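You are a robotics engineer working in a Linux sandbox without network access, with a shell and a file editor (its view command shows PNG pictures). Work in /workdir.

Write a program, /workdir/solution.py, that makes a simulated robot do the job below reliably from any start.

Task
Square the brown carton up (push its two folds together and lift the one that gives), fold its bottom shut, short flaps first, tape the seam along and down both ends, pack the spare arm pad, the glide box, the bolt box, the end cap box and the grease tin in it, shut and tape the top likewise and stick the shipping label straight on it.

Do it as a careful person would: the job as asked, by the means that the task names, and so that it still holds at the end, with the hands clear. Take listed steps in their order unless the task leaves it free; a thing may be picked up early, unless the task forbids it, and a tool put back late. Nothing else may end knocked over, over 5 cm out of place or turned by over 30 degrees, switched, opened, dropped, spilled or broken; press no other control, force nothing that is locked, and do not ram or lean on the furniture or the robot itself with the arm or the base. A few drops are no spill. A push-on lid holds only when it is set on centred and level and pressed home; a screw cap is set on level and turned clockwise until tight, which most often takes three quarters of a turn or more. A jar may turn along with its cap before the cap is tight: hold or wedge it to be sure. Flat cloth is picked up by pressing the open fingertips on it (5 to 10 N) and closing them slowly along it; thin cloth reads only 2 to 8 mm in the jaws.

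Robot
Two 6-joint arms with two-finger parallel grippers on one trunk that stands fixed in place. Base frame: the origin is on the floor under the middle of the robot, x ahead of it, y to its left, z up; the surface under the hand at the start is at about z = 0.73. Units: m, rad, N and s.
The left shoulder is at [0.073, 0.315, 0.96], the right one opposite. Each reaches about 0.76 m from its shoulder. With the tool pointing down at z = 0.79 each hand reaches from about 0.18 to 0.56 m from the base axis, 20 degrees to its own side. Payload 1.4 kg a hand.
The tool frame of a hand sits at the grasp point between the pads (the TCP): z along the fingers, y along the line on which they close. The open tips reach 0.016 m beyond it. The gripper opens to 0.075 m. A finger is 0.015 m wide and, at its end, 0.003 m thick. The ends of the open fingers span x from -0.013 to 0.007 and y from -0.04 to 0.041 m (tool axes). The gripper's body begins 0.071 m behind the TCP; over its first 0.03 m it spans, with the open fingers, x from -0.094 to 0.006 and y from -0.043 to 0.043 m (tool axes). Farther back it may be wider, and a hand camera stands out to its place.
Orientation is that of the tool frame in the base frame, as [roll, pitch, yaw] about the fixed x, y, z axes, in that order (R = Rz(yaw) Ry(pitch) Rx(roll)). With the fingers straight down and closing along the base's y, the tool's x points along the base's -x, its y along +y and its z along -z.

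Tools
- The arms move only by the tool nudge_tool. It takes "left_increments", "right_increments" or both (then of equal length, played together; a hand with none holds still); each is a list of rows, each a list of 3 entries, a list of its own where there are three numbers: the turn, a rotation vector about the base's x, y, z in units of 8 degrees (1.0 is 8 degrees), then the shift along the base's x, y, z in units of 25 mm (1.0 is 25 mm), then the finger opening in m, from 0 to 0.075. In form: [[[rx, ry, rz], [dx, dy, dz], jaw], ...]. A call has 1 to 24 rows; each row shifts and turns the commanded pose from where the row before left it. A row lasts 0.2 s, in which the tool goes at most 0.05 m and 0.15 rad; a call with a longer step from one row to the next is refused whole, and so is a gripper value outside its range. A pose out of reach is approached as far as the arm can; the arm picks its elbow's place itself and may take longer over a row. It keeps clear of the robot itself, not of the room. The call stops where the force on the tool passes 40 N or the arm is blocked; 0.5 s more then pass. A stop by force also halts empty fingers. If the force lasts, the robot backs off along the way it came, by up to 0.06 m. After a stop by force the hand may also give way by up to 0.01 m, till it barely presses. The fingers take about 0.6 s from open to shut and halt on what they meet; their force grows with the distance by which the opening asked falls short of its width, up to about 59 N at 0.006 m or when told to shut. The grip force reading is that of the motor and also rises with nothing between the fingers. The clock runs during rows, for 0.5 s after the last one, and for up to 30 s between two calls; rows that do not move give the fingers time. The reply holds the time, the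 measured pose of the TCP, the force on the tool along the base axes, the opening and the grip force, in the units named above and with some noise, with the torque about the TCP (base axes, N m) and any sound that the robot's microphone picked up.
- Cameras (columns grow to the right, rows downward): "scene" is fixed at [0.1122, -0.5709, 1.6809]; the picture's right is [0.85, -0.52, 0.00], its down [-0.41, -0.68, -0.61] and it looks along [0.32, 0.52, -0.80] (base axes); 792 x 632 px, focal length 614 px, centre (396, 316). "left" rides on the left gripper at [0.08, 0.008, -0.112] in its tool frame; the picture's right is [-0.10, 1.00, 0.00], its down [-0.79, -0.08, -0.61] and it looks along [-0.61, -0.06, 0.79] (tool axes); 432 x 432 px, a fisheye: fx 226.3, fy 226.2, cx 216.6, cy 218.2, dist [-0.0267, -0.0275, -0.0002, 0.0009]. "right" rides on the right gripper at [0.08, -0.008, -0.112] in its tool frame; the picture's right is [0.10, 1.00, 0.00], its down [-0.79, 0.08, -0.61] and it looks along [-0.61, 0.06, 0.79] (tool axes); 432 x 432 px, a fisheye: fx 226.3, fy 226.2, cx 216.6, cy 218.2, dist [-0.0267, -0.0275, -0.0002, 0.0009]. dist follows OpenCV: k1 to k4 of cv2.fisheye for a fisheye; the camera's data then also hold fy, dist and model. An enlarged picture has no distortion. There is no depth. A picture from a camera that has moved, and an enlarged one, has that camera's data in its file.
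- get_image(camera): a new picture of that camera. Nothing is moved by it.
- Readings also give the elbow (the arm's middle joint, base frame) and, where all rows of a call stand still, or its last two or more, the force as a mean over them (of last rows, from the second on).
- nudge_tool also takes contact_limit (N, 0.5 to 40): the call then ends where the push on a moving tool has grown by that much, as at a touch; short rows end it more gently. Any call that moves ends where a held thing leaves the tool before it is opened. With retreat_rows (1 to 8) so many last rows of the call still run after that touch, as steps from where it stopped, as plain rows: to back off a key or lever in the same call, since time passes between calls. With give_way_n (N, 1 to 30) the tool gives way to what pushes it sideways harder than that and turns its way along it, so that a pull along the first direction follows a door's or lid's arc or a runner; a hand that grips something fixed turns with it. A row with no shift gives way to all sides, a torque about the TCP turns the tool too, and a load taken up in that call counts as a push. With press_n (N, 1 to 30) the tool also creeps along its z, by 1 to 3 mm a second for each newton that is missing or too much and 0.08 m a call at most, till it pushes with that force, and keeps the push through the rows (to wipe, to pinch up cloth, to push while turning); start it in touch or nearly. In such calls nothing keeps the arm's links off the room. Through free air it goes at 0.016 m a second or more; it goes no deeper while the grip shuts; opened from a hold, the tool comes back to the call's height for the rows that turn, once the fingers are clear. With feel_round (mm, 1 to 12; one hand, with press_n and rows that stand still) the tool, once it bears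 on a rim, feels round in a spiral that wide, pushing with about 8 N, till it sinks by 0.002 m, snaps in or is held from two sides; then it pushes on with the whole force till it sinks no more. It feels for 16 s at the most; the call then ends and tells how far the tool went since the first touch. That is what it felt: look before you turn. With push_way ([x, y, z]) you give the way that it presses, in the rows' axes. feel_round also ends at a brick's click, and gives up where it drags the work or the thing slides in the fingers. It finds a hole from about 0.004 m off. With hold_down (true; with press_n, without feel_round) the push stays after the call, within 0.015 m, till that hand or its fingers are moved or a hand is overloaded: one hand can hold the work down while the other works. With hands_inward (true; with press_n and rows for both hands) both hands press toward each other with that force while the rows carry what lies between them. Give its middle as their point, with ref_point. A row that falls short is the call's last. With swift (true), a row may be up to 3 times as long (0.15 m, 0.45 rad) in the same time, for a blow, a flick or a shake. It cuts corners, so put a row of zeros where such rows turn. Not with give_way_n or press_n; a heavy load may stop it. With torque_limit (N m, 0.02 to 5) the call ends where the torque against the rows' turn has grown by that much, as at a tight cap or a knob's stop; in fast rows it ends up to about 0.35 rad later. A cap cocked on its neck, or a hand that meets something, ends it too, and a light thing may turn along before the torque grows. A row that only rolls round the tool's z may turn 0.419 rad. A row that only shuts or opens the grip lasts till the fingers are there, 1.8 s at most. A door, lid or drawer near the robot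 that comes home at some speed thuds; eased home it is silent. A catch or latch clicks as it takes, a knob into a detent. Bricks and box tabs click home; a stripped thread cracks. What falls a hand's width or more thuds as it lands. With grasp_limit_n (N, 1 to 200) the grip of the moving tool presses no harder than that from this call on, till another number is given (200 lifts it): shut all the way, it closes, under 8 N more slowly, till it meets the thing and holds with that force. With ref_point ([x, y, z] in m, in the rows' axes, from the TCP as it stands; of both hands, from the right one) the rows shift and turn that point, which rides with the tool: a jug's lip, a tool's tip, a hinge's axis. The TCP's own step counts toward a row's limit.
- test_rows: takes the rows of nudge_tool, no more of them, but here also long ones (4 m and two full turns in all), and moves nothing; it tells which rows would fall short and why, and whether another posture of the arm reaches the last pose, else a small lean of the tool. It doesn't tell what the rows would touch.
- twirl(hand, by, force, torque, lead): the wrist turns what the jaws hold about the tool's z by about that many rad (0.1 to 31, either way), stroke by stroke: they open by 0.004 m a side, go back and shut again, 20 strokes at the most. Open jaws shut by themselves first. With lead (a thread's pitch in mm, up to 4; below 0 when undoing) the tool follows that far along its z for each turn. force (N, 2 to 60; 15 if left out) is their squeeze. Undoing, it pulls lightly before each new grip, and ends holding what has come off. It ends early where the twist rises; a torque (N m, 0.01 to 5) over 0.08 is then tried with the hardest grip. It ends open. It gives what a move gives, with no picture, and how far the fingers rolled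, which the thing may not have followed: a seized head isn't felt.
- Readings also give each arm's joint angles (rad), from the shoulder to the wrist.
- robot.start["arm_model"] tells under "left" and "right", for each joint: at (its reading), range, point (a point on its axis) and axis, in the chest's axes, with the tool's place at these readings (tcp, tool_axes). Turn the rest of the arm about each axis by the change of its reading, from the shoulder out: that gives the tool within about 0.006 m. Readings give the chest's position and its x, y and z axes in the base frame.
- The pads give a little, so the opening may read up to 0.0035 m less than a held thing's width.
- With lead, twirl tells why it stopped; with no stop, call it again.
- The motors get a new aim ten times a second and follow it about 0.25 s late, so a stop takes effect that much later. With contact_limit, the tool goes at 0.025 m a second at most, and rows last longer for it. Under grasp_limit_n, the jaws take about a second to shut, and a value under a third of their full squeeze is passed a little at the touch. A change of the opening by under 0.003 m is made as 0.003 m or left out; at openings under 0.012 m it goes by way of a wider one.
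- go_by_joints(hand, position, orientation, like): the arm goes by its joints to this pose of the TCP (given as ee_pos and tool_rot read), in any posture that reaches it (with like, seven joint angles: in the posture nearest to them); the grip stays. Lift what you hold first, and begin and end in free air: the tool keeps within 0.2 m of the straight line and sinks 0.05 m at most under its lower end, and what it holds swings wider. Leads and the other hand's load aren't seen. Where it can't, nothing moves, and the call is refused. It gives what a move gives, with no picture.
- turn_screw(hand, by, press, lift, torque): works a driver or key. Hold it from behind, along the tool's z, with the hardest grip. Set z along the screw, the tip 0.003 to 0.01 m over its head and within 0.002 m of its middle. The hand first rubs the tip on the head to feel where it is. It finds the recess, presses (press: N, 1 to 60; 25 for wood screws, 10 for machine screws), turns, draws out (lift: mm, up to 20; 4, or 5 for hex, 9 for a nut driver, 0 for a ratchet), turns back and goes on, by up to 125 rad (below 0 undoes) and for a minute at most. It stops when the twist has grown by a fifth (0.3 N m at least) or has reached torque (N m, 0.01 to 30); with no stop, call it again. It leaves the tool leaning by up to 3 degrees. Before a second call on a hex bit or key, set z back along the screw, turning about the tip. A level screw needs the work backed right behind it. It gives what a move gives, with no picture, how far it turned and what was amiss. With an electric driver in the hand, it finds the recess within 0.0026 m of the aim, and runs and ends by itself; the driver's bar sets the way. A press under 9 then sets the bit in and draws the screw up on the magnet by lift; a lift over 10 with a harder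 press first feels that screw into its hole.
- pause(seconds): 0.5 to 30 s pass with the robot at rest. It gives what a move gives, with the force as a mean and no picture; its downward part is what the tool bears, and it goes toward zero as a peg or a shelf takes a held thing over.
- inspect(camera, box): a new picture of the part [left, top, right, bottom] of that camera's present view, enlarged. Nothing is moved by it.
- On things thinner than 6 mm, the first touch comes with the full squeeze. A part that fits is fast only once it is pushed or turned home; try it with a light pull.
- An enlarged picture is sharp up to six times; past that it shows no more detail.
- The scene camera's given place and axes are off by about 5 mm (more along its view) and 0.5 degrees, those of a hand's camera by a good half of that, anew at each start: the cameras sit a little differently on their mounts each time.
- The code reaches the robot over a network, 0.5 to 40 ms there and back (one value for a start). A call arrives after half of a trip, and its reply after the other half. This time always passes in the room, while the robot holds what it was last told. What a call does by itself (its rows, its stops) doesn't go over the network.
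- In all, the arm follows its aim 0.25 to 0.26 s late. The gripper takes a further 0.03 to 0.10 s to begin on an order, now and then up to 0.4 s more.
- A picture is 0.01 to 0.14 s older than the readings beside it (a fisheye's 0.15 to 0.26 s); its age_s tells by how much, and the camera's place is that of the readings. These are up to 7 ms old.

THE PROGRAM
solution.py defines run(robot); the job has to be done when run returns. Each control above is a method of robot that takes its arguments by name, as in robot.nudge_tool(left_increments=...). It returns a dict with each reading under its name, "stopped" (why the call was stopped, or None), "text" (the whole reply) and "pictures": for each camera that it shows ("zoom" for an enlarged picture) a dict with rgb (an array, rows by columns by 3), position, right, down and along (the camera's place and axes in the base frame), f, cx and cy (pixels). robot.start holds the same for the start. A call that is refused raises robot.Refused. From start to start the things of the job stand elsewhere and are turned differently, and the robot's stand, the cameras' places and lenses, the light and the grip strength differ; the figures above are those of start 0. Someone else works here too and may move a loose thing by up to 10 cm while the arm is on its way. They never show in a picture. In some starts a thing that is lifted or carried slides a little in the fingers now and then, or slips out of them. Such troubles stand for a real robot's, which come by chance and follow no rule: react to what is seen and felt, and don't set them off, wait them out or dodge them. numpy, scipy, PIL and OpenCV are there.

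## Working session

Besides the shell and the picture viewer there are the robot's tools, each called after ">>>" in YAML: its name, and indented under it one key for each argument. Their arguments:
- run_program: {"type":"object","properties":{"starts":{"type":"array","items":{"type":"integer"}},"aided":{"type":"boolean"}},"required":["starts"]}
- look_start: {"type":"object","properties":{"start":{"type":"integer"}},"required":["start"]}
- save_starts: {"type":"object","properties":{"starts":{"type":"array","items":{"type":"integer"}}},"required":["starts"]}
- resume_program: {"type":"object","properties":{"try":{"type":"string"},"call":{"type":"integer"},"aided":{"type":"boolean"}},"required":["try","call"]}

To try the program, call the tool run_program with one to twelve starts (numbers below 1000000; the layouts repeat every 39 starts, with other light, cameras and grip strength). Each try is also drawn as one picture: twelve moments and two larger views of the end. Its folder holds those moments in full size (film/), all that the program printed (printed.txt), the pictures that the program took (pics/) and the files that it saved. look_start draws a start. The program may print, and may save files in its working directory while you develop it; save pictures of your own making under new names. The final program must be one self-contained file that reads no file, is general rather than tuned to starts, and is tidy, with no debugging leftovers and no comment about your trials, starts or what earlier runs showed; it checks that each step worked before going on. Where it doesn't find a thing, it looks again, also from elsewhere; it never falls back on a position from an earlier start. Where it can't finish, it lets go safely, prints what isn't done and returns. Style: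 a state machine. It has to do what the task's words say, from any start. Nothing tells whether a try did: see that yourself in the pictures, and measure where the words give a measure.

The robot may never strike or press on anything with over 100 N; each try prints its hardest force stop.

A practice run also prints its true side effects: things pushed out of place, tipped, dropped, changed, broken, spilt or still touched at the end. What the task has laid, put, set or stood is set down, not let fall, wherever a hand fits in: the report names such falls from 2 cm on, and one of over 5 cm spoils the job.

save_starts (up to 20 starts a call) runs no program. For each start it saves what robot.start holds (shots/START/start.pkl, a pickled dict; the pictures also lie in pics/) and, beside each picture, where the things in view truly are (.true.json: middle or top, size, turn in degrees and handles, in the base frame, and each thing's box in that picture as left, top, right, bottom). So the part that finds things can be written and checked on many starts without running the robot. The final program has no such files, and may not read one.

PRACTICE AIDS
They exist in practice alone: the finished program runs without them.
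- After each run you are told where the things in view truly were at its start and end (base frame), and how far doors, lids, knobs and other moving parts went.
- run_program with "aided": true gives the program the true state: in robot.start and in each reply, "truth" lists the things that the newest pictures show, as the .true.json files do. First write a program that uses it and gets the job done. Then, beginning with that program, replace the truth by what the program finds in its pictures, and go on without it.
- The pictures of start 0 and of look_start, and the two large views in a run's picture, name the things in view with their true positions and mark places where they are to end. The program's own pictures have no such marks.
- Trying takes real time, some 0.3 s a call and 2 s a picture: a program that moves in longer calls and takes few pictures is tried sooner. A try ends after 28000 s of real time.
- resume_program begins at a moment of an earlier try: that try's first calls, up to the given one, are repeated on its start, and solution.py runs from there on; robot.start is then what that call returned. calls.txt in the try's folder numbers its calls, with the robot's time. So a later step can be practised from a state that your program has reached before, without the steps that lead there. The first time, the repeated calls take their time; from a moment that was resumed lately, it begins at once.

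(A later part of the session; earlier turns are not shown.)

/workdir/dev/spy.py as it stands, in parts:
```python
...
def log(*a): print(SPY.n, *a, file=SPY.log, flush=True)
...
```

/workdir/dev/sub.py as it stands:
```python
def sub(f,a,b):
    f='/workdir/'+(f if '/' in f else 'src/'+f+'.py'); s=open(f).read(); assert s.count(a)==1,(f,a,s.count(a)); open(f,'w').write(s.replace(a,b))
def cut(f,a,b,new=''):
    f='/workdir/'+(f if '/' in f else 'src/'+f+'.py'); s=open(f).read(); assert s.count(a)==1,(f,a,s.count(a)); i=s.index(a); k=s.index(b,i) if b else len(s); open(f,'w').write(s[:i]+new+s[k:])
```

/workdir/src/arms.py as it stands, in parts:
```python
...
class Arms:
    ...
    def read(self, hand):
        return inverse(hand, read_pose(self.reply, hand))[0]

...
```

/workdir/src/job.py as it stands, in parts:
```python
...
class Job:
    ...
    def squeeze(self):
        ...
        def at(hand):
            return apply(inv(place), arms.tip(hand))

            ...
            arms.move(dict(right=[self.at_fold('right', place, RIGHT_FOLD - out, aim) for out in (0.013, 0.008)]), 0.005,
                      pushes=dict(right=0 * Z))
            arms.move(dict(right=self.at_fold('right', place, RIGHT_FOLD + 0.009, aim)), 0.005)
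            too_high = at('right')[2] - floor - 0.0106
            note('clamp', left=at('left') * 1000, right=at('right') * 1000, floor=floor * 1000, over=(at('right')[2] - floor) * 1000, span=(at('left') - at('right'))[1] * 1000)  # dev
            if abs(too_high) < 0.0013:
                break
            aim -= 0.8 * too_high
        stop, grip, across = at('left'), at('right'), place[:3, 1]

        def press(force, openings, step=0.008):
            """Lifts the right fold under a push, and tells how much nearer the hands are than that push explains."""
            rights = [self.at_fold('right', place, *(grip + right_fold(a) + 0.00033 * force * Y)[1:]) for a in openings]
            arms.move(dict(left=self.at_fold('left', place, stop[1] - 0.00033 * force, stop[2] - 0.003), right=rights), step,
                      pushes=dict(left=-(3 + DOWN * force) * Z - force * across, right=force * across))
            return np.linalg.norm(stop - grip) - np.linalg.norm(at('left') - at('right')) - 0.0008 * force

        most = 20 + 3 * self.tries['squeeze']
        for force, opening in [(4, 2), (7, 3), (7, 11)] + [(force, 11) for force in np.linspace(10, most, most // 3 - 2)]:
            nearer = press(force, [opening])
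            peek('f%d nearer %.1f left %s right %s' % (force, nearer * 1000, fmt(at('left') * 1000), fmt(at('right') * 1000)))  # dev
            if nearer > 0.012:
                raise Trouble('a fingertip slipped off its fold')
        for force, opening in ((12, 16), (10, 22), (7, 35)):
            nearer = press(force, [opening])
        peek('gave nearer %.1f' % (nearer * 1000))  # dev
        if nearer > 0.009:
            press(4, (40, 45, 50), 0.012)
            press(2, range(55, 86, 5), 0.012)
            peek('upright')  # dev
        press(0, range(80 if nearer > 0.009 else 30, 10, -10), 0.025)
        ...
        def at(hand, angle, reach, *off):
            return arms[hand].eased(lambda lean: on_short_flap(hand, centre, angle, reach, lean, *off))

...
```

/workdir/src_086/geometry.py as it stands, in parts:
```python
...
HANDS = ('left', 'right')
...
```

```bash
cd /workdir && cat dev/sq; dev/sq 095_start82 | cut -c1-200 | head -90; cat shots/82/pics/000_scene.true.json | head -c 2500
```

```text
#!/bin/bash
for r in "$@"; do echo "== $r"; dev/g $r '== squeeze|resume|^.' 260 | grep -E "clamp|nearer|TROUBLE|upright|!|lean" | sed -E 's/ bot [^ ]+//; s/ top [^ ]+//; s/ a\[[^]]*\]//' ; done
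== 095_start82
137 clamp left [-30. 130.5 -1.6] right [ -27.5 -290.3 5.2] floor -0.58 over 5.78 span 420.78
139 clamp left [-30. 130.3 -1.7] right [ -28.6 -290.1 8.9] floor -0.58 over 9.44 span 420.45
141    f4 nearer 0.4 left [-30.5 127. -1.8] right [ -28.8 -289.9 5.8] T[0.536 -0.060 0.737] b-2 tilt -0 open 2.0 F [ 0 -4 -5] [1 4 0]
143    f7 nearer 0.7 left [-30.6 125.7 -1.6] right [ -28.8 -288.5 6.2] T[0.536 -0.060 0.737] b-2 tilt -0 open 2.0 F [ 0 -7 -7] [0 7 0]
145    f7 nearer 0.7 left [-30.6 125.9 -1.6] right [ -28.7 -287.5 25. ] T[0.536 -0.060 0.746] b-2 tilt -3 open 2.0 F [ 0 -7 -7] [0 7 1]
147    f10 nearer 1.4 left [-30.7 124. -1.8] right [ -28.3 -286.3 25.6] T[0.536 -0.060 0.746] b-2 tilt -3 open 2.0 F [ 0 -10 -8] [ 1 10 1]
149    f13 nearer 1.4 left [-31. 122.6 -1.9] right [ -28.2 -284.9 27.1] T[0.536 -0.060 0.747] b-2 tilt -3 open 2.0 F [ 0 -13 -10] [ 1 14 0]
151    f16 nearer 1.3 left [-31. 120.9 -1.8] right [ -28.2 -283.9 27.6] T[0.536 -0.060 0.747] b-2 tilt -3 open 2.0 F [ 0 -16 -11] [ 1 17 0]
153    f20 nearer 1.3 left [-31.2 119.4 -2.2] right [ -27.7 -282.8 28.3] T[0.537 -0.060 0.747] b-2 tilt -3 open 2.0 F [ -1 -20 -13] [ 1 21 -1]
157    gave nearer 0.5 T[0.538 -0.054 0.779] b-1 tilt -12 open 2.0 F [ 0 -7 -8] [ 1 10 -1]
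164    TROUBLE squeeze the carton didn't give T[0.537 -0.060 0.737] b-1 tilt 0 open 2.0 F [0 0 0] [0 0 2]
187 clamp left [-30.3 126.3 -0.6] right [ -26.3 -290.9 6.4] floor -0.45 over 6.89 span 417.26
189 clamp left [-30.3 126.3 -0.7] right [ -24.8 -290.8 9.8] floor -0.45 over 10.27 span 417.09
191    f4 nearer 2.1 left [-31.4 121.5 -0.9] right [ -25.2 -290.3 8.4] T[0.538 -0.060 0.737] b-1 tilt -0 open 2.0 F [ 0 -4 -6] [0 4 0]
193    f7 nearer 3.1 left [-31.6 119.4 -1.1] right [ -25.4 -289. 9.1] T[0.538 -0.060 0.737] b-1 tilt -0 open 2.0 F [ 0 -7 -8] [0 7 1]
195    f7 nearer 3.4 left [-31.6 119.2 -1. ] right [ -26.8 -288.2 26.4] T[0.537 -0.060 0.745] b-2 tilt -2 open 2.0 F [ 0 -7 -8] [0 7 1]
197    f10 nearer 9.9 left [-31.7 111.6 -0.2] right [ -26.6 -286.8 26.9] T[0.537 -0.060 0.745] b-1 tilt -2 open 2.0 F [ 0 -9 -9] [ 0 10 1]
199    f13 nearer 37.6 left [-32.7 92.8 2.6] right [ -27.4 -275.2 29.2] T[0.537 -0.049 0.746] b-2 tilt -3 open 2.0 F [-1 -8 -9] [ 0 12 1]
200    TROUBLE squeeze a fingertip slipped off its fold T[0.537 -0.049 0.746] b-2 tilt -3 open 2.0 F [-1 -8 -9] [ 0 12 1]
237 clamp left [-30.7 130.3 -1.8] right [ -26.7 -290.6 7.2] floor -0.50 over 7.69 span 420.84
239 clamp left [-30.8 130.1 -1.8] right [ -27.6 -290.7 10.7] floor -0.50 over 11.16 span 420.83
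241    f4 nearer 1.1 left [-31.2 127.1 -1.9] right [ -27.9 -289.5 8.7] T[0.558 -0.058 0.737] b-0 tilt -0 open 2.0 F [ 1 -4 -5] [1 4 2]
243    f7 nearer 1.7 left [-31.4 125.3 -2. ] right [ -28. -288.3 9.5] T[0.558 -0.058 0.737] b-0 tilt -0 open 2.0 F [ 0 -7 -7] [1 7 2]
245    f7 nearer 1.3 left [-31.5 125.5 -2. ] right [ -27.9 -287.3 30.1] T[0.558 -0.057 0.747] b-0 tilt -3 open 2.0 F [ 0 -7 -7] [0 7 2]
247    f10 nearer 1.8 left [-31.6 124. -2. ] right [ -27.6 -285.9 31. ] T[0.558 -0.057 0.747] b-0 tilt -3 open 2.0 F [ 0 -10 -8] [ 0 10 2]
249    f13 nearer 2.1 left [-32. 122.2 -2.1] right [ -27.6 -284.7 31.6] T[0.558 -0.057 0.747] b-0 tilt -3 open 2.0 F [ 0 -13 -10] [ 0 13 1]
251    f16 nearer 2.1 left [-32. 120.8 -2.2] right [ -27.3 -283.5 32.5] T[0.558 -0.057 0.748] b-0 tilt -3 open 2.0 F [ 0 -16 -12] [ 1 16 1]
253    f19 nearer 2.4 left [-32.3 119. -2.6] right [ -27. -282.2 34.1] T[0.558 -0.057 0.749] b-0 tilt -3 open 2.0 F [ 0 -19 -13] [ 1 20 0]
255    f22 nearer 2.6 left [-32. 117.6 -2.5] right [ -26.6 -280.6 36.5] T[0.558 -0.057 0.750] b-0 tilt -4 open 2.0 F [ 0 -22 -15] [ 1 23 -1]
257    f26 nearer 2.3 left [-32. 116.2 -2.5] right [ -26.4 -279.7 36.9] T[0.558 -0.057 0.750] b-0 tilt -4 open 2.0 F [ 0 -26 -16] [ 1 26 -1]
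261    gave nearer -0.3 T[0.560 -0.051 0.781] b0 tilt -12 open 2.0 F [ 1 -7 -8] [ 0 10 -1]
268    TROUBLE squeeze the carton didn't give T[0.559 -0.057 0.737] b0 tilt -0 open 2.0 F [ 0 -1 -1] [1 0 0]
291 clamp left [-29.9 126.7 -1.1] right [ -27.8 -290.7 4.3] floor -0.49 over 4.80 span 417.39
293 clamp left [-30. 126.6 -1.1] right [ -29. -291.1 7.7] floor -0.49 over 8.17 span 417.78
295 clamp left [-30. 126.5 -1.1] right [ -27.4 -291.1 11. ] floor -0.49 over 11.46 span 417.56
297    f4 nearer 2.1 left [-31.1 121.8 -1.2] right [ -27.7 -290.5 9. ] T[0.559 -0.058 0.737] b0 tilt -0 open 2.0 F [ 0 -4 -6] [0 4 2]
299    f7 nearer 3.0 left [-31.2 119.9 -1.4] right [ -27.7 -289.1 9.8] T[0.559 -0.058 0.737] b0 tilt -0 open 2.0 F [ 0 -7 -8] [0 7 2]
301    f7 nearer 2.8 left [-31.1 119.8 -1.3] right [ -28.6 -288.6 25.7] T[0.559 -0.057 0.745] b0 tilt -2 open 2.0 F [ 0 -7 -8] [0 7 3]
303    f10 nearer 8.9 left [-30.8 112.4 0. ] right [ -28.5 -287.3 29.5] T[0.559 -0.057 0.746] b0 tilt -3 open 2.0 F [ 0 -9 -10] [ 0 10 2]
305    f13 nearer 37.8 left [-31.6 92. 2.8] right [ -28.9 -276.3 31.6] T[0.559 -0.047 0.747] b0 tilt -3 open 2.0 F [ 0 -8 -9] [ 0 12 2]
306    TROUBLE squeeze a fingertip slipped off its fold T[0.559 -0.047 0.747] b0 tilt -3 open 2.0 F [ 0 -8 -9] [ 0 12 2]
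342 clamp left [-31.6 130.9 -3. ] right [ -29.9 -290.3 4.8] floor -0.10 over 4.90 span 421.22
344 clamp left [-31.6 130.9 -3. ] right [ -29.4 -290.3 9. ] floor -0.10 over 9.13 span 421.16
346 clamp left [-31.6 130.7 -3. ] right [ -28. -290.4 11.6] floor -0.10 over 11.74 span 421.09
348    f4 nearer -0.6 left [-31.6 128.8 -3.2] right [ -26.7 -289.6 10.6] T[0.556 -0.063 0.737] b-2 tilt -0 open 2.0 F [ 0 -4 -5] [1 4 1]
350    f7 nearer -0.0 left [-32. 127.1 -3.4] right [ -26.6 -288.4 11.1] T[0.556 -0.063 0.737] b-1 tilt -0 open 2.0 F [ 0 -7 -7] [1 7 1]
352    f7 nearer -0.1 left [-32. 127.2 -3.4] right [ -28.5 -287.6 26.1] T[0.555 -0.062 0.744] b-2 tilt -2 open 2.0 F [ 0 -7 -7] [1 7 2]
354    f10 nearer 0.1 left [-32.2 125.6 -3.5] right [ -28.4 -286.5 28.1] T[0.555 -0.062 0.745] b-2 tilt -2 open 2.0 F [ 0 -10 -8] [ 1 10 1]
356    f13 nearer 0.3 left [-32.3 124.1 -3.6] right [ -27.9 -285. 30.7] T[0.555 -0.062 0.746] b-2 tilt -3 open 2.0 F [ 0 -13 -10] [ 1 13 1]
358    f16 nearer 0.5 left [-32.5 122.4 -3.6] right [ -27.9 -283.9 30.9] T[0.555 -0.062 0.746] b-2 tilt -3 open 2.0 F [ 0 -16 -11] [ 1 17 0]
360    f19 nearer 0.3 left [-32.2 121.1 -3.7] right [ -27.6 -282.9 31.2] T[0.555 -0.062 0.746] b-2 tilt -3 open 2.0 F [ -1 -19 -13] [ 1 20 0]
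362    f22 nearer 0.7 left [-32.4 119.4 -3.8] right [ -27.2 -281.6 31.8] T[0.555 -0.062 0.747] b-2 tilt -3 open 2.0 F [ -1 -22 -15] [ 1 23 0]
364    f25 nearer 0.8 left [-32.4 118. -4.2] right [ -27.2 -280.3 32.4] T[0.555 -0.062 0.747] b-2 tilt -3 open 2.0 F [ -1 -25 -16] [ 2 26 0]
365    ! nudge_tool {'stopped': 'stopped in row 3 (right hand): the arm was blocked (hand on something outside); the commanded pose is now the measured one', 'stopped in row 3 (right hand)':
366    TROUBLE squeeze stopped in row 3 (right hand): the arm was blocked (hand on something outside); the commanded pose is now the measured one T[0.556 -0.062 0.747] b-2 tilt -3 open 2.0 F [0 0 0] [
{"time_s": 0.0, "things": [{"name": "brown carton", "centre": [0.451, 0.027, 0.732], "size": [0.24, 0.101, 0.004], "yaw": -106.0, "tilt": 0, "foot_top_z": [0.73, 0.733], "box": [312, 334, 430, 418]}, {"name": "spare arm pad", "centre": [0.591, 0.296, 0.754], "size": [0.16, 0.05, 0.024], "yaw": -94.0, "tilt": 0, "foot_top_z": [0.742, 0.766], "box": [184, 410, 269, 521]}, {"name": "brown carton inside", "top": [0.408, 0.04, 0.818], "size": [0.228, 0.158], "yaw": -106.0}, {"name": "glide box", "centre": [0.384, 0.35, 0.761], "size": [0.075, 0.05, 0.038], "yaw": -94.0, "tilt": 0, "foot_top_z": [0.742, 0.78], "box": [322, 509, 381, 584]}, {"name": "bolt box", "centre": [0.479, 0.349, 0.757], "size": [0.06, 0.04, 0.03], "yaw": -94.0, "tilt": 0, "foot_top_z": [0.742, 0.772], "box": [261, 494, 310, 552]}, {"name": "end cap box", "centre": [0.377, 0.256, 0.759], "size": [0.055, 0.04, 0.034], "yaw": -4.0, "tilt": 0, "foot_top_z": [0.742, 0.776], "box": [357, 458, 405, 507]}, {"name": "grease tin", "centre": [0.483, 0.253, 0.757], "size": [0.052, 0.052, 0.03], "yaw": -94.0, "tilt": 0, "foot_top_z": [0.742, 0.772], "box":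 [291, 437, 329, 480]}, {"name": "shipping label", "centre": [0.543, -0.512, 0.817], "size": [0.076, 0.114, 0.0], "yaw": -85.0, "tilt": 0, "foot_top_z": [0.816, 0.818], "box": [396, 61, 463, 96]}, {"name": "brown carton back bottom flap", "centre": [0.314, -0.11, 0.742], "handles": [[0.269, -0.137, 0.742]], "moves": "turns", "axis": [-0.28, -0.96, 0.0], "pivot": [0.355, -0.122, 0.742], "now": 0.0, "shut_open": [90.0, 0.0], "box": [430, 239, 547, 360]}, {"name": "brown carton right bottom flap", "centre": [0.308, -0.145, 0.735], "handles": [[0.282, -0.109, 0.734]], "moves": "turns", "axis": [0.28, 0.96, -0.03], "pivot": [0.349, -0.157, 0.735], "now": -0.0, "shut_open": [90.0, 0.0]}, {"name": "brown carton front bottom flap", "centre": [0.361, 0.053, 0.732], "handles": [[0.339, 0.101, 0.732]], "moves": "turns", "axis": [0.28, 0.96, 0.0], "pivot": [0.403, 0.041, 0.732], "now": 0.0, "shut_open": [90.0, 0.0], "box": [367, 333, 496, 446]}, {"name": "brown carton left bottom flap", "centre": [0.375, 0.086, 0.739], "handles": [[0.334, 0.07, 0.74]], "moves": "turns", "axis": [-0.28, -0.96, 0.03], "pivot": [0.416, 0.074, 0.739], "now": 0.0, "shut_open": [90.0, 0.0], "box": [365, 334, 472, 444]}, {"name": "brown carton back wall", "centre": [0.404, -0.136, 0.742], "moves": "turns", "axis": [-0.96, 0.28, 0.0], "pivot": [0.37, -0.251, 0.74], "now": 178.0, "shut_op
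```

```bash
cd /workdir && cat dev/spy.py | head -120; cat src/body.py; sed -n 1,324p src/arms.py
```

```text
# ---------------------------------------------------------------- dev only
import pickle, time, base64
np.set_printoptions(precision=1, suppress=True, linewidth=200)
class Spy:
    def __init__(s, robot):
        s.robot, s.start, s.Refused, s.n, s.truth, s.shots = robot, robot.start, robot.Refused, 0, {}, []
        s.log = open('log.txt', 'w'); s.box = None; s.gauge = np.eye(4); s.marks = {}; s.clock = 0
        s.take(robot.start)
    def take(s, r):
        s.now = r.get('truth') or []
        for t in s.now: s.truth[t['name']] = t
        if s.now: s.box = truth_carton(s.now, s.box)
    def __getattr__(s, name):
        def call(**kw):
            s.n += 1; r = getattr(s.robot, name)(**kw); s.clock = r.get('clock', s.clock)
            if name in ('get_image', 'inspect'): s.take(r)
            odd = {k: v for k, v in r.items() if not (k.startswith(('left_', 'right_', 'chest')) or 'stops so far' in k or 'joints allow' in k or 'times; it' in k or k in ('text', 'clock', 'pictures', 'truth', 'taken', 'arm_model')) and v is not None}
            if odd and not QUIET(odd): log('   !', name, str(odd)[:170])
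            return r
        return call
QUIET = lambda odd: False
def log(*a): print(SPY.n, *a, file=SPY.log, flush=True)
def fmt(v):
    if isinstance(v, float): return '%.2f' % v
    if isinstance(v, (list, tuple)): return '[' + ' '.join(map(fmt, v)) + ']'
    if isinstance(v, dict): return '{' + ' '.join(k[:1] + ':' + fmt(x) for k, x in v.items()) + '}'
    return ' '.join(str(v).split())
def true_text():
    if not SPY.box: return ''
    K, th, fl = SPY.box; K = SPY.gauge @ K
    ends = ['/'.join('%.0f' % fl[w, e] if (w, e) in fl else '?' for w in WALLS) for e in (-1, 1)]
    return 'T[%.3f %.3f %.3f] a[%.2f %.2f %.2f] b%.0f tilt %.0f open %.1f bot %s top %s' % (*K[:3, 3], *K[:3, 0], np.arctan2(-K[0, 1], K[1, 1]) / DEG, np.arcsin(K[2, 1]) / DEG, th / DEG, *ends)
def state_of():
    j = SPY.job; plain = lambda o: {k: v for k, v in o.__dict__.items() if k not in ('robot', 'arms', 'eyes', 'arm', 'scene', 'reply', 'held', 'carton', 'leaflet')}
    return dict(job=plain(j), eyes=plain(j.eyes), arms={h: plain(j.arms[h]) for h in HANDS}, held={h: j.arms[h].held and tuple(j.arms[h].held) for h in HANDS},
                leaflet=[tuple(p) for p in j.eyes.leaflet], carton=j.eyes.carton and tuple(j.eyes.carton), n=SPY.n, gauge=SPY.gauge, box=SPY.box, truth=SPY.truth, reply={k: v for k, v in j.arms.reply.items() if k not in ('pictures', 'text', 'truth')})
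def restore(j, st):
    j.__dict__.update(st['job']); j.eyes.__dict__.update(st['eyes']); j.eyes.carton = st['carton'] and Carton(*st['carton']); j.eyes.leaflet = [Part(*p) for p in st.get('leaflet', [])]
    for h in HANDS: j.arms[h].__dict__.update(st['arms'][h]); j.arms[h].held = st['held'][h] and Held(*st['held'][h])
def note(tag, views=None, carton=None, thing=None, **kw):
    text = ' '.join(k + ' ' + fmt(v) for k, v in kw.items())
    if tag == 'survey' and SPY.box:
        E = SPY.job.eyes; SPY.gauge = E.carton.middle() @ inv(SPY.box[0]); SPY.gauge = slid(np.eye(4), (*SPY.gauge[:2, 3], heading(SPY.gauge)))
        text += ' gauge ' + off(E.carton.middle(), SPY.box[0]); P = _true_poses(SPY.truth.values())
        text += ''.join(' | %s %.0f %.0f %.0f' % (n[:5], *((E.things[n] - SPY.gauge @ P[n])[:2, 3] * 1000), 0 if 'tin' in n else ((heading(E.things[n]) - heading(SPY.gauge @ P[n])) / DEG + 90) % 180 - 90) for n in P)
    if carton:
        M = carton.middle(); text += ' at %.3f %.3f %.0f open %.0f flaps %s' % (*carton.place[:2, 3], heading(carton.place) / DEG, carton.opening / DEG, '/'.join('%.0f' % a for a in carton.flaps / DEG))
        if SPY.box:
            K = SPY.gauge @ SPY.box[0]; text += ' err %s %.1f ' % (fmt((M - K)[:3, 3] * 1000), ((np.arctan2(M[1, 1], M[0, 1]) - np.arctan2(K[1, 1], K[0, 1])) / DEG + 90) % 180 - 90) + true_text()[true_text().index('tilt'):]
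    if thing:
        name, pose = thing; P = _true_poses(SPY.truth.values()); text += ' ' + name + ' at %.3f %.3f %.3f %.0f' % (*pose[:3, 3], heading(pose) / DEG) + (' err ' + fmt(off(pose, SPY.gauge @ P[name])) if name in P else '')
    log(tag, text)
    if views:
        pickle.dump(dict(state=state_of(), found=carton and tuple(carton), thing=thing, views=[(v.camera, v.call, v.meta, v.reply) for v in views]), open('n%04d_%s.pkl' % (SPY.n, tag.replace(' ', '_')), 'wb'))
def say(tag, *hands):
    A = SPY.job.arms
    for h in hands or HANDS:
        T, C = A.pose(h), A[h].goal
        log('  ', tag, h[0], 'dp', fmt(((T - C)[:3, 3] * 1000).round().astype(int)), 'F', fmt(A.force(h)), 'jaw %.1f' % (1000 * A.opening(h)))
def peek(tag, radius=0.27):
    E = SPY.job.eyes
    if not SPY.box: log('  ', tag); return 0
    E.overlook(SPY.box[0][:3, 3], radius); log('  ', tag, true_text(), 'F', *[fmt(SPY.job.arms.force(h).round().astype(int)) for h in HANDS]); return SPY.box[1] / DEG
def mark(state):
    SPY.marks[state] = pickle.loads(pickle.dumps(dict(state_of(), state=state))); pickle.dump(SPY.marks, open('marks.pkl', 'wb')); log('== %s t=%.0f' % (state, SPY.clock), *(['rss', __import__('resource').getrusage(0).ru_maxrss // 1024] if state in ('turn_gun', None) else []))
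    return None if state == STOP else state
_view_of = Eyes.view_of
def view_of(self, camera, picture):
    v = _view_of(self, camera, picture); v.call = SPY.n; v.meta = {k: x for k, x in picture.items() if k != 'rgb'}
    v.reply = {k: x for k, x in self.arms.reply.items() if k.startswith(('left_', 'right_'))}; return v
Eyes.view_of = view_of
def spy(job, state):
    global SPY
    SPY = Spy(job.arms.robot); SPY.job = job; job.arms.robot = job.eyes.robot = SPY
    if STATE:
        restore(job, STATE); SPY.n, SPY.gauge, SPY.box, state = STATE['n'], STATE['gauge'], STATE['box'], STATE['state']; SPY.truth = dict(STATE['truth'], **SPY.truth)
    return job, state
_eyes_init = Eyes.__init__
def eyes_init(self, robot, arms):
    if STATE: robot.start['pictures'] = {c: dict(m, rgb=np.zeros(m['shape'], np.uint8)) for c, m in METAS.items()}
    _eyes_init(self, robot, arms)
Eyes.__init__ = eyes_init
def guarded(f):
    def g(*a, **k):
        try: return f(*a, **k)
        except Trouble: raise
        except Exception as e: log('DEVFAIL', f.__name__, repr(e)[:150]); return a[0] if f.__name__ == 'mark' else 0
    return g
note, say, peek, mark = map(guarded, (note, say, peek, mark))
ROLLERS = False
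@guarded
def true_roller(centre):
    if not (ROLLERS and SPY.box): return
    A = SPY.job.arms; SPY.get_image(camera='scene'); t = SPY.truth['red tape gun']; G = A.pose('right') @ A['right'].held.pose
    c, h = vec(*t['centre']), vec(*t['handles'][0]); a, b = unit(G[:3, :3] @ vec(-0.094, -0.016, 0)), unit(SPY.gauge[:3, :3] @ (h - c))
    R = rot(np.cross(a, b)) @ G[:3, :3]; p = apply(SPY.gauge, c) + R @ ROLLER; K = SPY.gauge @ SPY.box[0]
    C = level(*K[:2, 3], heading(centre) + ((np.arctan2(K[1, 1], K[0, 1]) - np.arctan2(centre[1, 1], centre[0, 1]) + np.pi / 2) % np.pi - np.pi / 2), K[2, 3])
    log('     true roll', fmt((apply(inv(C), p) * 1000).round().astype(int)), 'gun err', fmt((centre[:3, :3].T @ (p - A.tip('right')) * 1000).round().astype(int)), 'swivel', fmt((centre[:3, :3].T @ np.cross(a, b) / DEG).round().astype(int)), 'carton moved', fmt((centre[:3, :3].T @ (C - centre)[:3, 3] * 1000).round().astype(int)), '%.1f' % ((heading(C) - heading(centre)) / DEG))


# ---------------------------------------------------------------- the robot's own shape

# Cuts through a finger: height along the tool's z, its far edge along x, its thickness.
FINGER = np.array([[0.016, -0.008, 0.003], [0.0, -0.014, 0.008], [-0.02, -0.034, 0.014], [-0.04, -0.056, 0.022],
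                   [-0.055, -0.09, 0.028], [-0.07, -0.094, 0.028]])
FINGER_EDGE, OPEN_TIPS = 0.006, np.array([[0.005, -0.0403, TIP], [0.005, 0.0403, TIP]])
UPPER_BALLS, WRIST_BALLS, ARM_BALLS = 6, 13, 18


def chain(a, b, radius, count):
    """Balls (x, y, z, radius) in a row."""
    return np.column_stack([np.linspace(a, b, count), np.full(count, radius)])


def cover(part):
    """Balls that cover a longish part."""
    reach = (part.half[0] - 0.6 * part.half[1]) * X
    return moved(part.pose, chain(-reach, reach, 1.1 * part.half[1], 2 + int(part.half[0] / part.half[1])))


def moved(pose, balls):
    return np.column_stack([apply(pose, balls[:, :3]), balls[:, 3]])


PALM = np.vstack([chain((-0.044, 0, -0.166), (-0.044, 0, -0.11), 0.035, 3),
                  chain((0, 0, -0.1), (0.07, 0, -0.118), 0.012, 4), [[0.092, 0, -0.124, 0.022]]]
                 + [chain((-0.078, y, -0.08), (-0.01, y, -0.08), 0.02, 4) for y in (-0.026, 0.026)])
FINGER_BALLS = np.vstack([chain((-0.002, 0, 0.008), (-0.01, 0, -0.05), 0.01, 5),
                          chain((-0.014, 0, -0.014), (-0.06, 0, -0.055), 0.012, 4)])


def ball_gap(some, others):
    return (np.linalg.norm(some[:, None, :3] - others[:, :3], axis=2) - some[:, 3:] - others[:, 3]).min()


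def arm_balls(hand, q, jaw):
    """Balls that cover an arm from its shoulder to its fingertips."""
    T, p, axes = forward(hand, q)
    fingers = [FINGER_BALLS + [0, side * (jaw / 2 + 0.002), 0, 0] for side in (-1, 1)]
    return np.vstack([chain(p[1], p[2], 0.05, 6), chain(p[2], p[3], 0.045, 7), chain(p[3], p[4], 0.04, 3),
                      chain(p[4] + 0.04 * axes[4], p[4] + 0.068 * axes[4], 0.033, 2), moved(T, np.vstack([PALM] + fingers))])


def hand_hulls(jaw, margin):
    """Convex pieces of a hand in the tool's frame, grown by a margin."""
    def cut(z, xs, ys):
        return [(x, y, z) for x in xs for y in ys]

    hulls = [cut(-0.056, (-0.09, 0.008), (-0.052, 0, 0.052)) + cut(-0.1, (-0.09, 0.008), (-0.052, 0, 0.052)),
             cut(-0.09, (-0.07, -0.015), (-0.033, 0.033)) + cut(-0.17, (-0.07, -0.015), (-0.033, 0.033))]
    for side in (-1, 1):
        cuts = [cut(z + margin, (far - margin, FINGER_EDGE + margin),
                    side * (jaw / 2 + vec(-margin, thick + margin))) for z, far, thick in FINGER]
        hulls += [a + b for a, b in zip(cuts, cuts[1:])]
    return [np.array(hull) for hull in hulls]


# ---------------------------------------------------------------- moving

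STIFFNESS = vec(80, 80, 80, 9.6, 9.6, 9.6)
FRICTION = vec(0.006, 0.021, 0.0165, 0.017, 0.02, 0.014)
# The bar that the arms stand on, and the robot's mast.
TRUNK = [box(shift(-0.09, 0, 0.845), (0.47, 1.0, 0.13), GREY), disc(shift(-0.05, 0, 1.2), 0.1, 0.8, GREY)]
FIXED = TRUNK + [box(shift(0.75, 0, TABLE - 0.05), (1.0, 3.0, 0.1), GREY)]
ROOM, ELBOW_BENT = 0.025, vec(0, 0, 0.36, 0, 0, 0)


class Trouble(Exception):
    """A step didn't go as it should."""


def find_way(start, end, allowed):
    """A short row of postures from start to end over allowed ones, found by growing a tree from each; or none."""
    def free(a, b):
        return all(map(allowed, np.linspace(b, a, int(np.abs(b - a).max() / 0.06) + 2)[:-1]))

    def nearest(tree, angles):
        return min(tree, key=lambda way: np.abs(way[-1] - angles).sum())

    if free(start, end):
        return [start, end]
    chance, trees = np.random.default_rng(0), ([[start]], [[end]])
    for k in range(1500):
        aim = np.clip(start + chance.random() * (end - start) + chance.normal(0, 0.6, 6), JOINT_LOW + ELBOW_BENT + 0.1, JOINT_HIGH - 0.1)
        way = nearest(trees[k % 2], aim)
        angles = way[-1] + (aim - way[-1]) * min(1, chance.uniform(0.05, 0.35) / np.abs(aim - way[-1]).max())
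        if free(way[-1], angles):
            trees[k % 2].append(way + [angles])
            back = nearest(trees[1 - k % 2], angles)
            if free(angles, back[-1]):
                break
    else:
        return []
    way = (way + [angles] + back[::-1])[::-1 if k % 2 else 1]
    for _ in range(40):
        i, j = np.sort(chance.choice(len(way) - 1, 2, replace=False))
        a, b = (way[n] + chance.random() * (way[n + 1] - way[n]) for n in (i, j))
        if free(a, b):
            way = way[:i + 1] + [a, b] + way[j + 1:]
    short = way[:1]
    while len(way) > 1:
        way = way[max(n for n in range(1, len(way)) if n == 1 or free(way[0], way[n])):]
        short.append(way[0])
    return short


def stretched(poses, count):
    """So many poses along a row of them, after the first."""
    marks = np.linspace(0, len(poses) - 1.000001, count + 1)[1:]
    return [blend(poses[int(mark)], poses[int(mark) + 1], mark % 1) for mark in marks]


class Arm:
    """One arm: how its readings stray from the truth, what it was last told, and what it bears."""

    def __init__(self, hand, reply):
        self.hand, self.side = hand, SIDE[hand]
        self.stray, self.friction = np.zeros(9), np.array([FRICTION, FRICTION])
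        self.jaw, self.held, self.point, self.lost = 0.075, None, TIP * Z, False
        self.start_over(reply)

    def start_over(self, reply):
        self.told = read_pose(reply, self.hand)
        self.goal = self.true_pose(inverse(self.hand, self.told)[0], self.stray)
        self.lead, self.push = np.zeros(6), np.zeros(3)

    def lag(self):
        """How far friction keeps each joint behind its aim, after the way it went last."""
        return self.lead * np.where(self.lead > 0, *self.friction)

    def true_pose(self, angles, stray):
        """Where the tool is when the joints read these angles; stray holds six joint offsets and a shift."""
        return shift(stray[6:]) @ forward(self.hand, angles + stray[:6])[0]

    def set_stray(self, stray):
        self.goal, self.stray = self.true_pose(self.angles(self.goal)[0], stray), stray

    def angles(self, pose):
        """The joint readings at which the tool truly has this pose, and their margin to the joints' ends."""
        true, margin = inverse(self.hand, shift(-self.stray[6:]) @ pose)
        angles = true - self.stray[:6]
        return angles, min(margin, (angles - JOINT_LOW).min(), (JOINT_HIGH - angles).min())

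    def margin(self, pose):
        return self.angles(pose)[1]

    def ease(self, pose, others=()):
        """How well a pose is within reach: by its margin to the joints' ends and by the room for all but the fingers."""
        angles, margin = self.angles(pose)
        return min(margin, 4 * clearance(arm_balls(self.hand, angles, 0)[UPPER_BALLS:ARM_BALLS + len(PALM)], [*TRUNK, *others]))

    def easiest(self, make, options, margin=0.1):
        """The first option for which make gives poses well within reach, or else the one nearest to that."""
        margins = []
        for option in options:
            margins.append(min(map(self.ease, np.reshape(make(option), (-1, 4, 4)))))
            if margins[-1] >= margin:
                break
        return options[int(np.argmax(margins))]

    def eased(self, make, options=range(0, 60, 2), margin=0.1):
        """The pose that make gives for the easiest option."""
        return make(self.easiest(make, options, margin))

    def above(self, pose, height):
        return self.leant(raised(pose, height), 0.1, 50)

    def leant(self, pose, margin, most):
        """A pose leaning toward the shoulder about the working point, by as few degrees as give that margin."""
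        if self.margin(pose) >= margin:
            return pose
        point = apply(pose, self.point)
        axis = unit(np.cross(point - SHOULDER[self.hand], Z))
        return self.eased(lambda lean: turn(lean * DEG * axis, point) @ pose, np.arange(0, most, 1), margin)

    def balls(self, angles, jaw, loaded=True):
        balls = arm_balls(self.hand, angles + self.stray[:6], jaw) + np.r_[self.stray[6:], 0]
        if self.held and loaded:
            balls = np.vstack([balls, moved(self.true_pose(angles, self.stray) @ self.held.pose, self.held.balls)])
        return balls

    def sag(self, angles, push):
        """How far the soft joints give under a push and under the weight of what is held."""
        pose, points, axes = forward(self.hand, angles + self.stray[:6])
        torque = np.cross(axes, apply(pose, self.point) - points) @ push
        if self.held:
            torque += np.cross(axes, (pose @ self.held.pose)[:3, 3] - points) @ Z * self.held.weight
        return torque / STIFFNESS

    def route(self, goal, jaw, obstacles, other_arm=None):
        """Poses, a row apart, that take the arm to a goal with room to spare; none if no way is found."""
        def gaps(angles):
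            balls = self.balls(angles, min(jaw, self.jaw))
            return vec(clearance(balls[UPPER_BALLS:], obstacles + FIXED), ball_gap(balls[:UPPER_BALLS], balls[ARM_BALLS:]),
                       1 if other_arm is None else ball_gap(balls, other_arm))

        def roomy(angles, room=ROOM):
            need = np.min([gap + 0.04 * np.abs(angles - end).max() for end, gap in zip(ends, end_gaps)], 0)
            return (gaps(angles) > np.minimum(need, room) - 0.004).all()

        ends = [self.angles(pose)[0] for pose in (self.goal, goal)]
        end_gaps = [gaps(end) for end in ends]
        way, poses = find_way(*ends, roomy) or find_way(*ends, lambda angles: roomy(angles, 0.6 * ROOM)), []
        for a, b in zip(way, way[1:]):
            fine = [self.true_pose(angles, self.stray) for angles in np.linspace(a, b, 9)]
            count = max(pieces_between(p, q, 0.04 / 8, 0.135 / 8) for p, q in zip(fine, fine[1:]))
            poses += [self.true_pose(angles, self.stray) for angles in np.linspace(a, b, count + 1)[1:]]
        return poses


class Arms:
    """Moves both arms in true coordinates, making up for their stray, friction and softness."""

    def __init__(self, robot):
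        self.robot, self.reply = robot, robot.start
        self.arm = {hand: Arm(hand, robot.start) for hand in HANDS}

    def __getitem__(self, hand):
        return self.arm[hand]

    def call(self, name, **arguments):
        try:
            self.reply = getattr(self.robot, name)(**arguments)
        except self.robot.Refused as refusal:
            raise Trouble(f'{name} was refused: {refusal}') from refusal

    def heard(self):
        return str(self.reply.get('heard') or '')

    def read(self, hand):
        return inverse(hand, read_pose(self.reply, hand))[0]

    def pose(self, hand):
        return self[hand].true_pose(self.read(hand), self[hand].stray)

    def tip(self, hand):
        return apply(self.pose(hand), self[hand].point)

    def opening(self, hand):
        return self.reply[hand + '_opening']

    def force(self, hand):
        """The push of a hand at rest, reckoned from how far its joints lag their aim."""
        arm, angles = self[hand], self.read(hand)
        lag = inverse(hand, arm.told)[0] - angles - arm.lag() - arm.sag(angles, np.zeros(3))
        give = np.column_stack([arm.sag(angles, way) - arm.sag(angles, 0 * way) for way in np.eye(3)])
        return np.linalg.lstsq(give / FRICTION[:, None], lag / FRICTION, rcond=None)[0]

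    def play(self, paths, jaws=None, pushes=None, rest=2, **options):
        """Takes each hand through its poses, a row each; jaws and pushes are one value, or a list of one for each."""
        count = max(map(len, paths.values()))
        aims = {hand: self.aims(self[hand], path, (jaws or {}).get(hand), (pushes or {}).get(hand), count, rest)
                for hand, path in paths.items()}
        rows = {hand: [] for hand in paths}
        for k in range(count + rest):
            pieces = max(pieces_between(self[hand].told, aims[hand][k][0], 0.049, 0.148) for hand in paths)
            for hand in paths:
                arm, (aim, jaw) = self[hand], aims[hand][k]
                spin = rotvec(aim[:3, :3] @ arm.told[:3, :3].T) / (8 * DEG * pieces)
                rows[hand] += [[spin.tolist(), ((aim - arm.told)[:3, 3] / (0.025 * pieces)).tolist(), jaw]] * pieces
                arm.told, arm.jaw = aim, jaw
        total = len(rows[hand])
        for part in np.array_split(np.arange(total), -(-total // 24)):
            self.call('nudge_tool', **{hand + '_increments': [rows[hand][k] for k in part] for hand in rows}, **options)
            shortfalls = [float(length) for length in re.findall(r'short by ([\d.]+) m', self.reply['text'])]
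            for hand in paths:
                self[hand].lost |= bool(self.reply['stopped'] or shortfalls)
            if self.reply['stopped'] or max(shortfalls, default=0) > 0.006:
                for hand in paths:
                    self[hand].start_over(self.reply)
                raise Trouble(self.reply['stopped'] or 'a hand fell short of its place')

    @staticmethod
    def aims(arm, path, jaw, push, count, rest):
        """What the arm must be told, row by row, so that it follows a path with a push."""
        jaws = np.atleast_1d(arm.jaw if jaw is None else jaw)
        pushes = np.atleast_2d(arm.push if push is None else push)
        if len(pushes) == 1:
            pushes = np.linspace(arm.push, pushes[0], min(count, 4) + 1)[1:]
        last, aims = arm.angles(arm.goal)[0], []
        for k in range(count + rest):
            arm.goal, arm.push = path[min(k, len(path) - 1)], pushes[min(k, len(pushes) - 1)]
            arm.goal = arm.leant(arm.goal, 0.03, 12)
            angles = arm.angles(arm.goal)[0]
            arm.lead, last = np.clip(arm.lead + (angles - last) / 0.004, -1, 1), angles
            aim = angles + arm.lag() + arm.sag(angles, arm.push)
            aim = np.clip(aim, JOINT_LOW + ELBOW_BENT + 0.004, JOINT_HIGH - 0.004)
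            aims.append((forward(arm.hand, aim)[0], float(jaws[min(k, len(jaws) - 1)])))
        return aims

    def move(self, goals, step=0.03, **rest):
        """Takes each hand straight to a pose, or through a list of them, keeping pace with the other hand."""
        ways = {hand: [self[hand].goal] + (goal if isinstance(goal, list) else [goal]) for hand, goal in goals.items()}
        paths = {hand: [] for hand in ways}
        for k in range(1, max(map(len, ways.values()))):
            legs = {hand: (way[min(k - 1, len(way) - 1)], way[min(k, len(way) - 1)]) for hand, way in ways.items()}
            count = max(pieces_between(a, b, step, 0.12) for a, b in legs.values())
            for hand, (a, b) in legs.items():
                paths[hand] += [blend(a, b, (i + 1) / count) for i in range(count)]
        self.play(paths, **rest)

    def stay(self, rows=1, jaws=None, pushes=None, **options):
        """Changes the jaws or the pushes where the hands stand."""
        self.play({hand: [self[hand].goal] * rows for hand in {**(jaws or {}), **(pushes or {})}}, jaws, pushes, **options)

    def ease_off(self, *hands):
        """Takes the pushes off, and lets the hands stay where they have got to."""
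        self.play({hand: [self.pose(hand)] * 2 for hand in hands}, pushes={hand: 0 * Z for hand in hands}, rest=0)

    def wait(self, seconds):
        self.call('pause', seconds=seconds)

    def settle(self, *hands):
        """Takes out what friction has left of the way, in free air."""
        for _ in range(2):
            paths = {}
            for hand in hands:
                arm = self[hand]
                error = arm.angles(arm.goal)[0] - self.read(hand)
                off = np.abs(error) > 0.005
                if off.any():
                    learnt = off * error * np.array([arm.lead == 1, arm.lead == -1]) * arm.lead
                    arm.friction = np.clip(arm.friction + learnt, -0.01, 0.05)
                    arm.lead = np.where(off, np.sign(error), arm.lead)
                    paths[hand] = [arm.goal]
            if paths:
                self.play(paths)

    def anchor(self, hand):
        """Makes the arm's command known again after a stop, by naming the present pose outright."""
        arm, reply = self[hand], self.reply
        self.call('go_by_joints', hand=hand, position=reply[hand + '_ee_pos'], orientation=reply[hand + '_tool_rot'],
                  like=reply[hand + '_joint angles'])
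        arm.start_over(reply)
        arm.lost = False

    def plan(self, goals, obstacles, jaws):
        """Ways through free air to poses, round whatever is in the way: one set if the hands can go together, else
        one for each in turn. None if no way is found."""
        def balls(hand, pose):
            return self[hand].balls(self[hand].angles(pose)[0], min(jaws[hand], self[hand].jaw))

        ends = {hand: (self[hand].goal, goals.get(hand, self[hand].goal)) for hand in HANDS}
        ways = {hand: self[hand].route(ends[hand][1], jaws[hand], obstacles) for hand in HANDS}
        if not all(ways.values()):
            return None
        count = max(map(len, ways.values()))
        ways = {hand: stretched([self[hand].goal] + way, count) for hand, way in ways.items()}
        need = min(ROOM, *(ball_gap(*map(balls, HANDS, pair)) for pair in zip(*ends.values()))) - 0.004
        if all(ball_gap(*map(balls, HANDS, pair)) > need for pair in zip(*ways.values())):
            return [{hand: ways[hand] for hand in goals}]
        for one, other in (HANDS, HANDS[::-1]):
            ways = {one: self[one].route(ends[one][1], jaws[one], obstacles, balls(other, ends[other][0])),
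                    other: self[other].route(ends[other][1], jaws[other], obstacles, balls(one, ends[one][1]))}
            if all(ways.values()):
                return [{hand: way} for hand, way in ways.items() if hand in goals]
        return None

    def travel(self, goals, obstacles, jaws=None):
        """Takes the hands through free air to poses, and tells whether a way was found."""
        if any(self[hand].margin(goal) < -0.05 for hand, goal in goals.items()):
            raise Trouble("a hand can't reach its place")
        jaws = {hand: (jaws or {}).get(hand, self[hand].jaw) for hand in HANDS}
        legs = self.plan(goals, obstacles, jaws)
        for ways in legs or ():
            self.follow(ways, jaws)
        return bool(legs)

    def follow(self, ways, jaws):
        """Plays ways through free air; jaws close before them and open after them. There an arm that was stopped
        earlier learns its command anew."""
        for hand in ways:
            self[hand].friction = (self[hand].friction + FRICTION) / 2
        self.play({hand: [self[hand].goal] * 2 + way for hand, way in ways.items()},
                  {hand: [min(jaws[hand], self[hand].jaw)] * (1 + len(way)) + [jaws[hand]] for hand, way in ways.items()})
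        for hand, way in ways.items():
            if self[hand].lost:
                self.anchor(hand)
                self.move({hand: way[-1]})
```

```bash
cd /workdir && cat dev/build.py && cat dev/pc && cat > dev/x_close.py <<'EOF'
def close_look():
    for h in HANDS: SPY.inspect(camera=h, box=[170, 150, 262, 242])
    log('   close look')
EOF
exec 2>&1; python3 - <<'EOF'
exec(open('/workdir/dev/sub.py').read())
sub('job', "        stop, grip, across = at('left'), at('right'), place[:3, 1]\n", "        stop, grip, across = at('left'), at('right'), place[:3, 1]\n        close_look()  # dev\n")
sub('job', "            if nearer > 0.012:\n", "            force in (7, 13) and close_look()  # dev\n            if nearer > 0.012:\n")
EOF
python3 dev/build.py resume=094_start82:squeeze stop=square_up DOWN=0.5 RETRIES=1 extra=dev/x_close.py
```

```text
"""build.py final | build.py [stop=STATE] [resume=RUN:STATE] [NAME=python] [extra=file]"""
import sys,glob,pickle,base64,os
R='/workdir/'; args=dict(a.split('=',1) for a in sys.argv[1:] if '=' in a)
src=''.join(open(R+'src/%s.py'%f).read() for f in('head','geometry','shapes','body','vision','arms','eyes','poses','job') if os.path.exists(R+'src/%s.py'%f))
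if 'final' in sys.argv: src=''.join(l for l in src.splitlines(True) if not l.rstrip().endswith('# dev'))
else:
    src+=open(R+'dev/common.py').read()+open(R+'dev/spy.py').read()+'STOP=%r\nSTATE=None\n'%args.pop('stop',None)
    if 'resume' in args:
        run,name=args.pop('resume').split(':'); run=glob.glob(R+'runs/%s*'%run)[0]; st=pickle.load(open(run+'/marks.pkl','rb'))[name]
        src+='STATE=pickle.loads(base64.b64decode(%r))\n'%base64.b64encode(pickle.dumps(st)); src+='array=np.array;METAS=%r\n'%{c:{k:v for k,v in p.items() if k!='rgb'}|{'shape':p['rgb'].shape} for c,p in pickle.load(open(R+'shots/%s/start.pkl'%run.split('start')[-1],'rb'))['pictures'].items()}; print('resume',os.path.basename(run),'call',st['n'])
    if 'extra' in args: src+=open(args.pop('extra')).read()
    src+=''.join('%s=%s\n'%kv for kv in args.items())
compile(src,'solution.py','exec'); open(R+'solution.py','w').write(src)
#!/usr/bin/env python3
# pc RUN size cols call call ...: sheet of the pictures taken at these calls
exec(open('/workdir/dev/lab.py').read())
run='/workdir/runs/'+sys.argv[1]; s=int(sys.argv[2]); ims=[]
calls=[int(l.split()[0]) for l in open(run+'/calls.txt') if l.split()[0].isdigit() and l.split()[3] in('get_image','inspect')]
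files=sorted(glob.glob(run+'/pics/*.png'),key=lambda f:int(os.path.basename(f).split('_')[0]));
files=files[len(files)-len(calls):] if len(files)>=len(calls) else files
calls=calls[len(calls)-len(files):]
for n in sys.argv[4:]:
    f=files[int(np.argmin(np.abs(np.array(calls)-int(n))))]; i=cv2.imread(f); i=cv2.resize(i,None,fx=s/max(i.shape),fy=s/max(i.shape),interpolation=cv2.INTER_AREA); cv2.putText(i,n+' '+os.path.basename(f),(3,14),0,.5,(0,255,255)); ims.append(i)
sheet(ims,int(sys.argv[3]))
resume 094_start82 call 126
```

>>> resume_program:
  try: "094_start82"
  call: 126
  aided: true

```text
start 82: the program ran to its end; ended at 257 s after 92 calls; force stops 0; side effects: none; picture: runs/096_start82/film.png
truly, at the start (base frame, m): brown carton middle [0.451, 0.027, 0.732], turned -106.0 degrees; spare arm pad middle [0.591, 0.296, 0.754], turned -94.0 degrees; brown carton inside top [0.408, 0.04, 0.818], turned -106.0 degrees; glide box middle [0.384, 0.35, 0.761], turned -94.0 degrees; bolt box middle [0.479, 0.349, 0.757], turned -94.0 degrees; end cap box middle [0.377, 0.256, 0.759], turned -4.0 degrees; grease tin middle [0.483, 0.253, 0.757], turned -94.0 degrees; shipping label middle [0.543, -0.512, 0.817], turned -85.0 degrees; brown carton back bottom flap middle [0.314, -0.11, 0.742], turned to 0.0 degrees (shut 90.0, open 0.0); brown carton right bottom flap middle [0.308, -0.145, 0.735], turned to -0.0 degrees (shut 90.0, open 0.0); brown carton front bottom flap middle [0.361, 0.053, 0.732], turned to 0.0 degrees (shut 90.0, open 0.0); brown carton left bottom flap middle [0.375, 0.086, 0.739], turned to 0.0 degrees (shut 90.0, open 0.0); brown carton back wall middle [0.404, -0.136, 0.742], turned to 178.0 degrees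 (shut 90.0, open 0.0); teal work t-shirt middle [0.477, 0.622, 0.774], its own corners (two of the hem, then the upper outer ends) [[0.383, 0.614, 0.734], [0.488, 0.642, 0.732], [0.397, 0.494, 0.742], [0.408, 0.682, 0.731]], the middle of its top edge [0.588, 0.59, 0.734], 12% lying open; brown carton left wall middle [0.461, 0.061, 0.739], turned to 2.0 degrees (shut 90.0, open 0.0); brown carton back top flap middle [0.494, -0.162, 0.742], turned to 0.0 degrees (shut 90.0, open 0.0)
truly, at the end (base frame, m): brown carton middle [0.535, 0.037, 0.732], turned -92.0 degrees; spare arm pad middle [0.591, 0.296, 0.754], turned -94.0 degrees; brown carton inside top [0.49, 0.038, 0.818], turned -92.0 degrees; glide box middle [0.384, 0.35, 0.761], turned -94.0 degrees; bolt box middle [0.479, 0.349, 0.757], turned -94.0 degrees; end cap box middle [0.377, 0.256, 0.759], turned -4.0 degrees; grease tin middle [0.483, 0.253, 0.757], turned -94.0 degrees; shipping label middle [0.543, -0.512, 0.817], turned -85.0 degrees; red tape gun middle [0.38, -0.482, 0.771], turned 40.0 degrees; packing board middle [0.522, -0.444, 0.736], turned -85.0 degrees; order board middle [0.496, 0.302, 0.736], turned -94.0 degrees; label feeder middle [0.569, -0.51, 0.779], turned -85.0 degrees; teal work t-shirt middle [0.477, 0.622, 0.774], its own corners (two of the hem, then the upper outer ends) [[0.383, 0.614, 0.734], [0.488, 0.642, 0.732], [0.397, 0.494, 0.742], [0.408, 0.682, 0.731]], the middle of its top edge [0.588, 0.59, 0.734], 12% lying open; brown carton back bottom flap middle [0.436, -0.13, 0.741], turned to 0.4 degrees (shut 90.0, open 0.0); brown carton back wall middle [0.53, -0.133, 0.742], turned to 178.0 degrees (shut 90.0, open 0.0); brown carton left bottom flap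 middle [0.446, 0.075, 0.739], turned to 0.1 degrees (shut 90.0, open 0.0)
truly, parts that move: brown carton back bottom flap turns from 90 (shut) to 0 (open) degrees: 0 at the start, 0 to 0.4 on the way, 0.4 at the end; brown carton right bottom flap turns from 90 (shut) to 0 (open) degrees: -0 at the start, -0.1 to -0 on the way, -0.1 at the end; brown carton front bottom flap turns from 90 (shut) to 0 (open) degrees: 0 at the start, 0 to 0.1 on the way, 0.1 at the end; brown carton left bottom flap turns from 90 (shut) to 0 (open) degrees: 0 at the start, 0 to 0.1 on the way, 0.1 at the end; brown carton back wall turns from 90 (shut) to 0 (open) degrees: 178 at the start, 178 to 178 on the way, 178 at the end; brown carton left wall turns from 90 (shut) to 0 (open) degrees: 2 at the start, 2 to 2 on the way, 2 at the end; brown carton back top flap turns from 90 (shut) to 0 (open) degrees: 0 at the start, 0 to 0.4 on the way, 0.4 at the end; brown carton left top flap turns from 90 (shut) to 0 (open) degrees: 0 at the start, 0 to 0.2 on the way, 0.2 at the end
squeeze: the carton didn't give
squeeze: a fingertip slipped off its fold
Not done: square the carton up, fold the bottom shut, tape the bottom, pack the spare arm pad, pack the glide box, pack the bolt box, pack the end cap box, pack the grease tin, put the order board back, fold the top shut, tape the top, put the tape gun back, stick the label on.
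```

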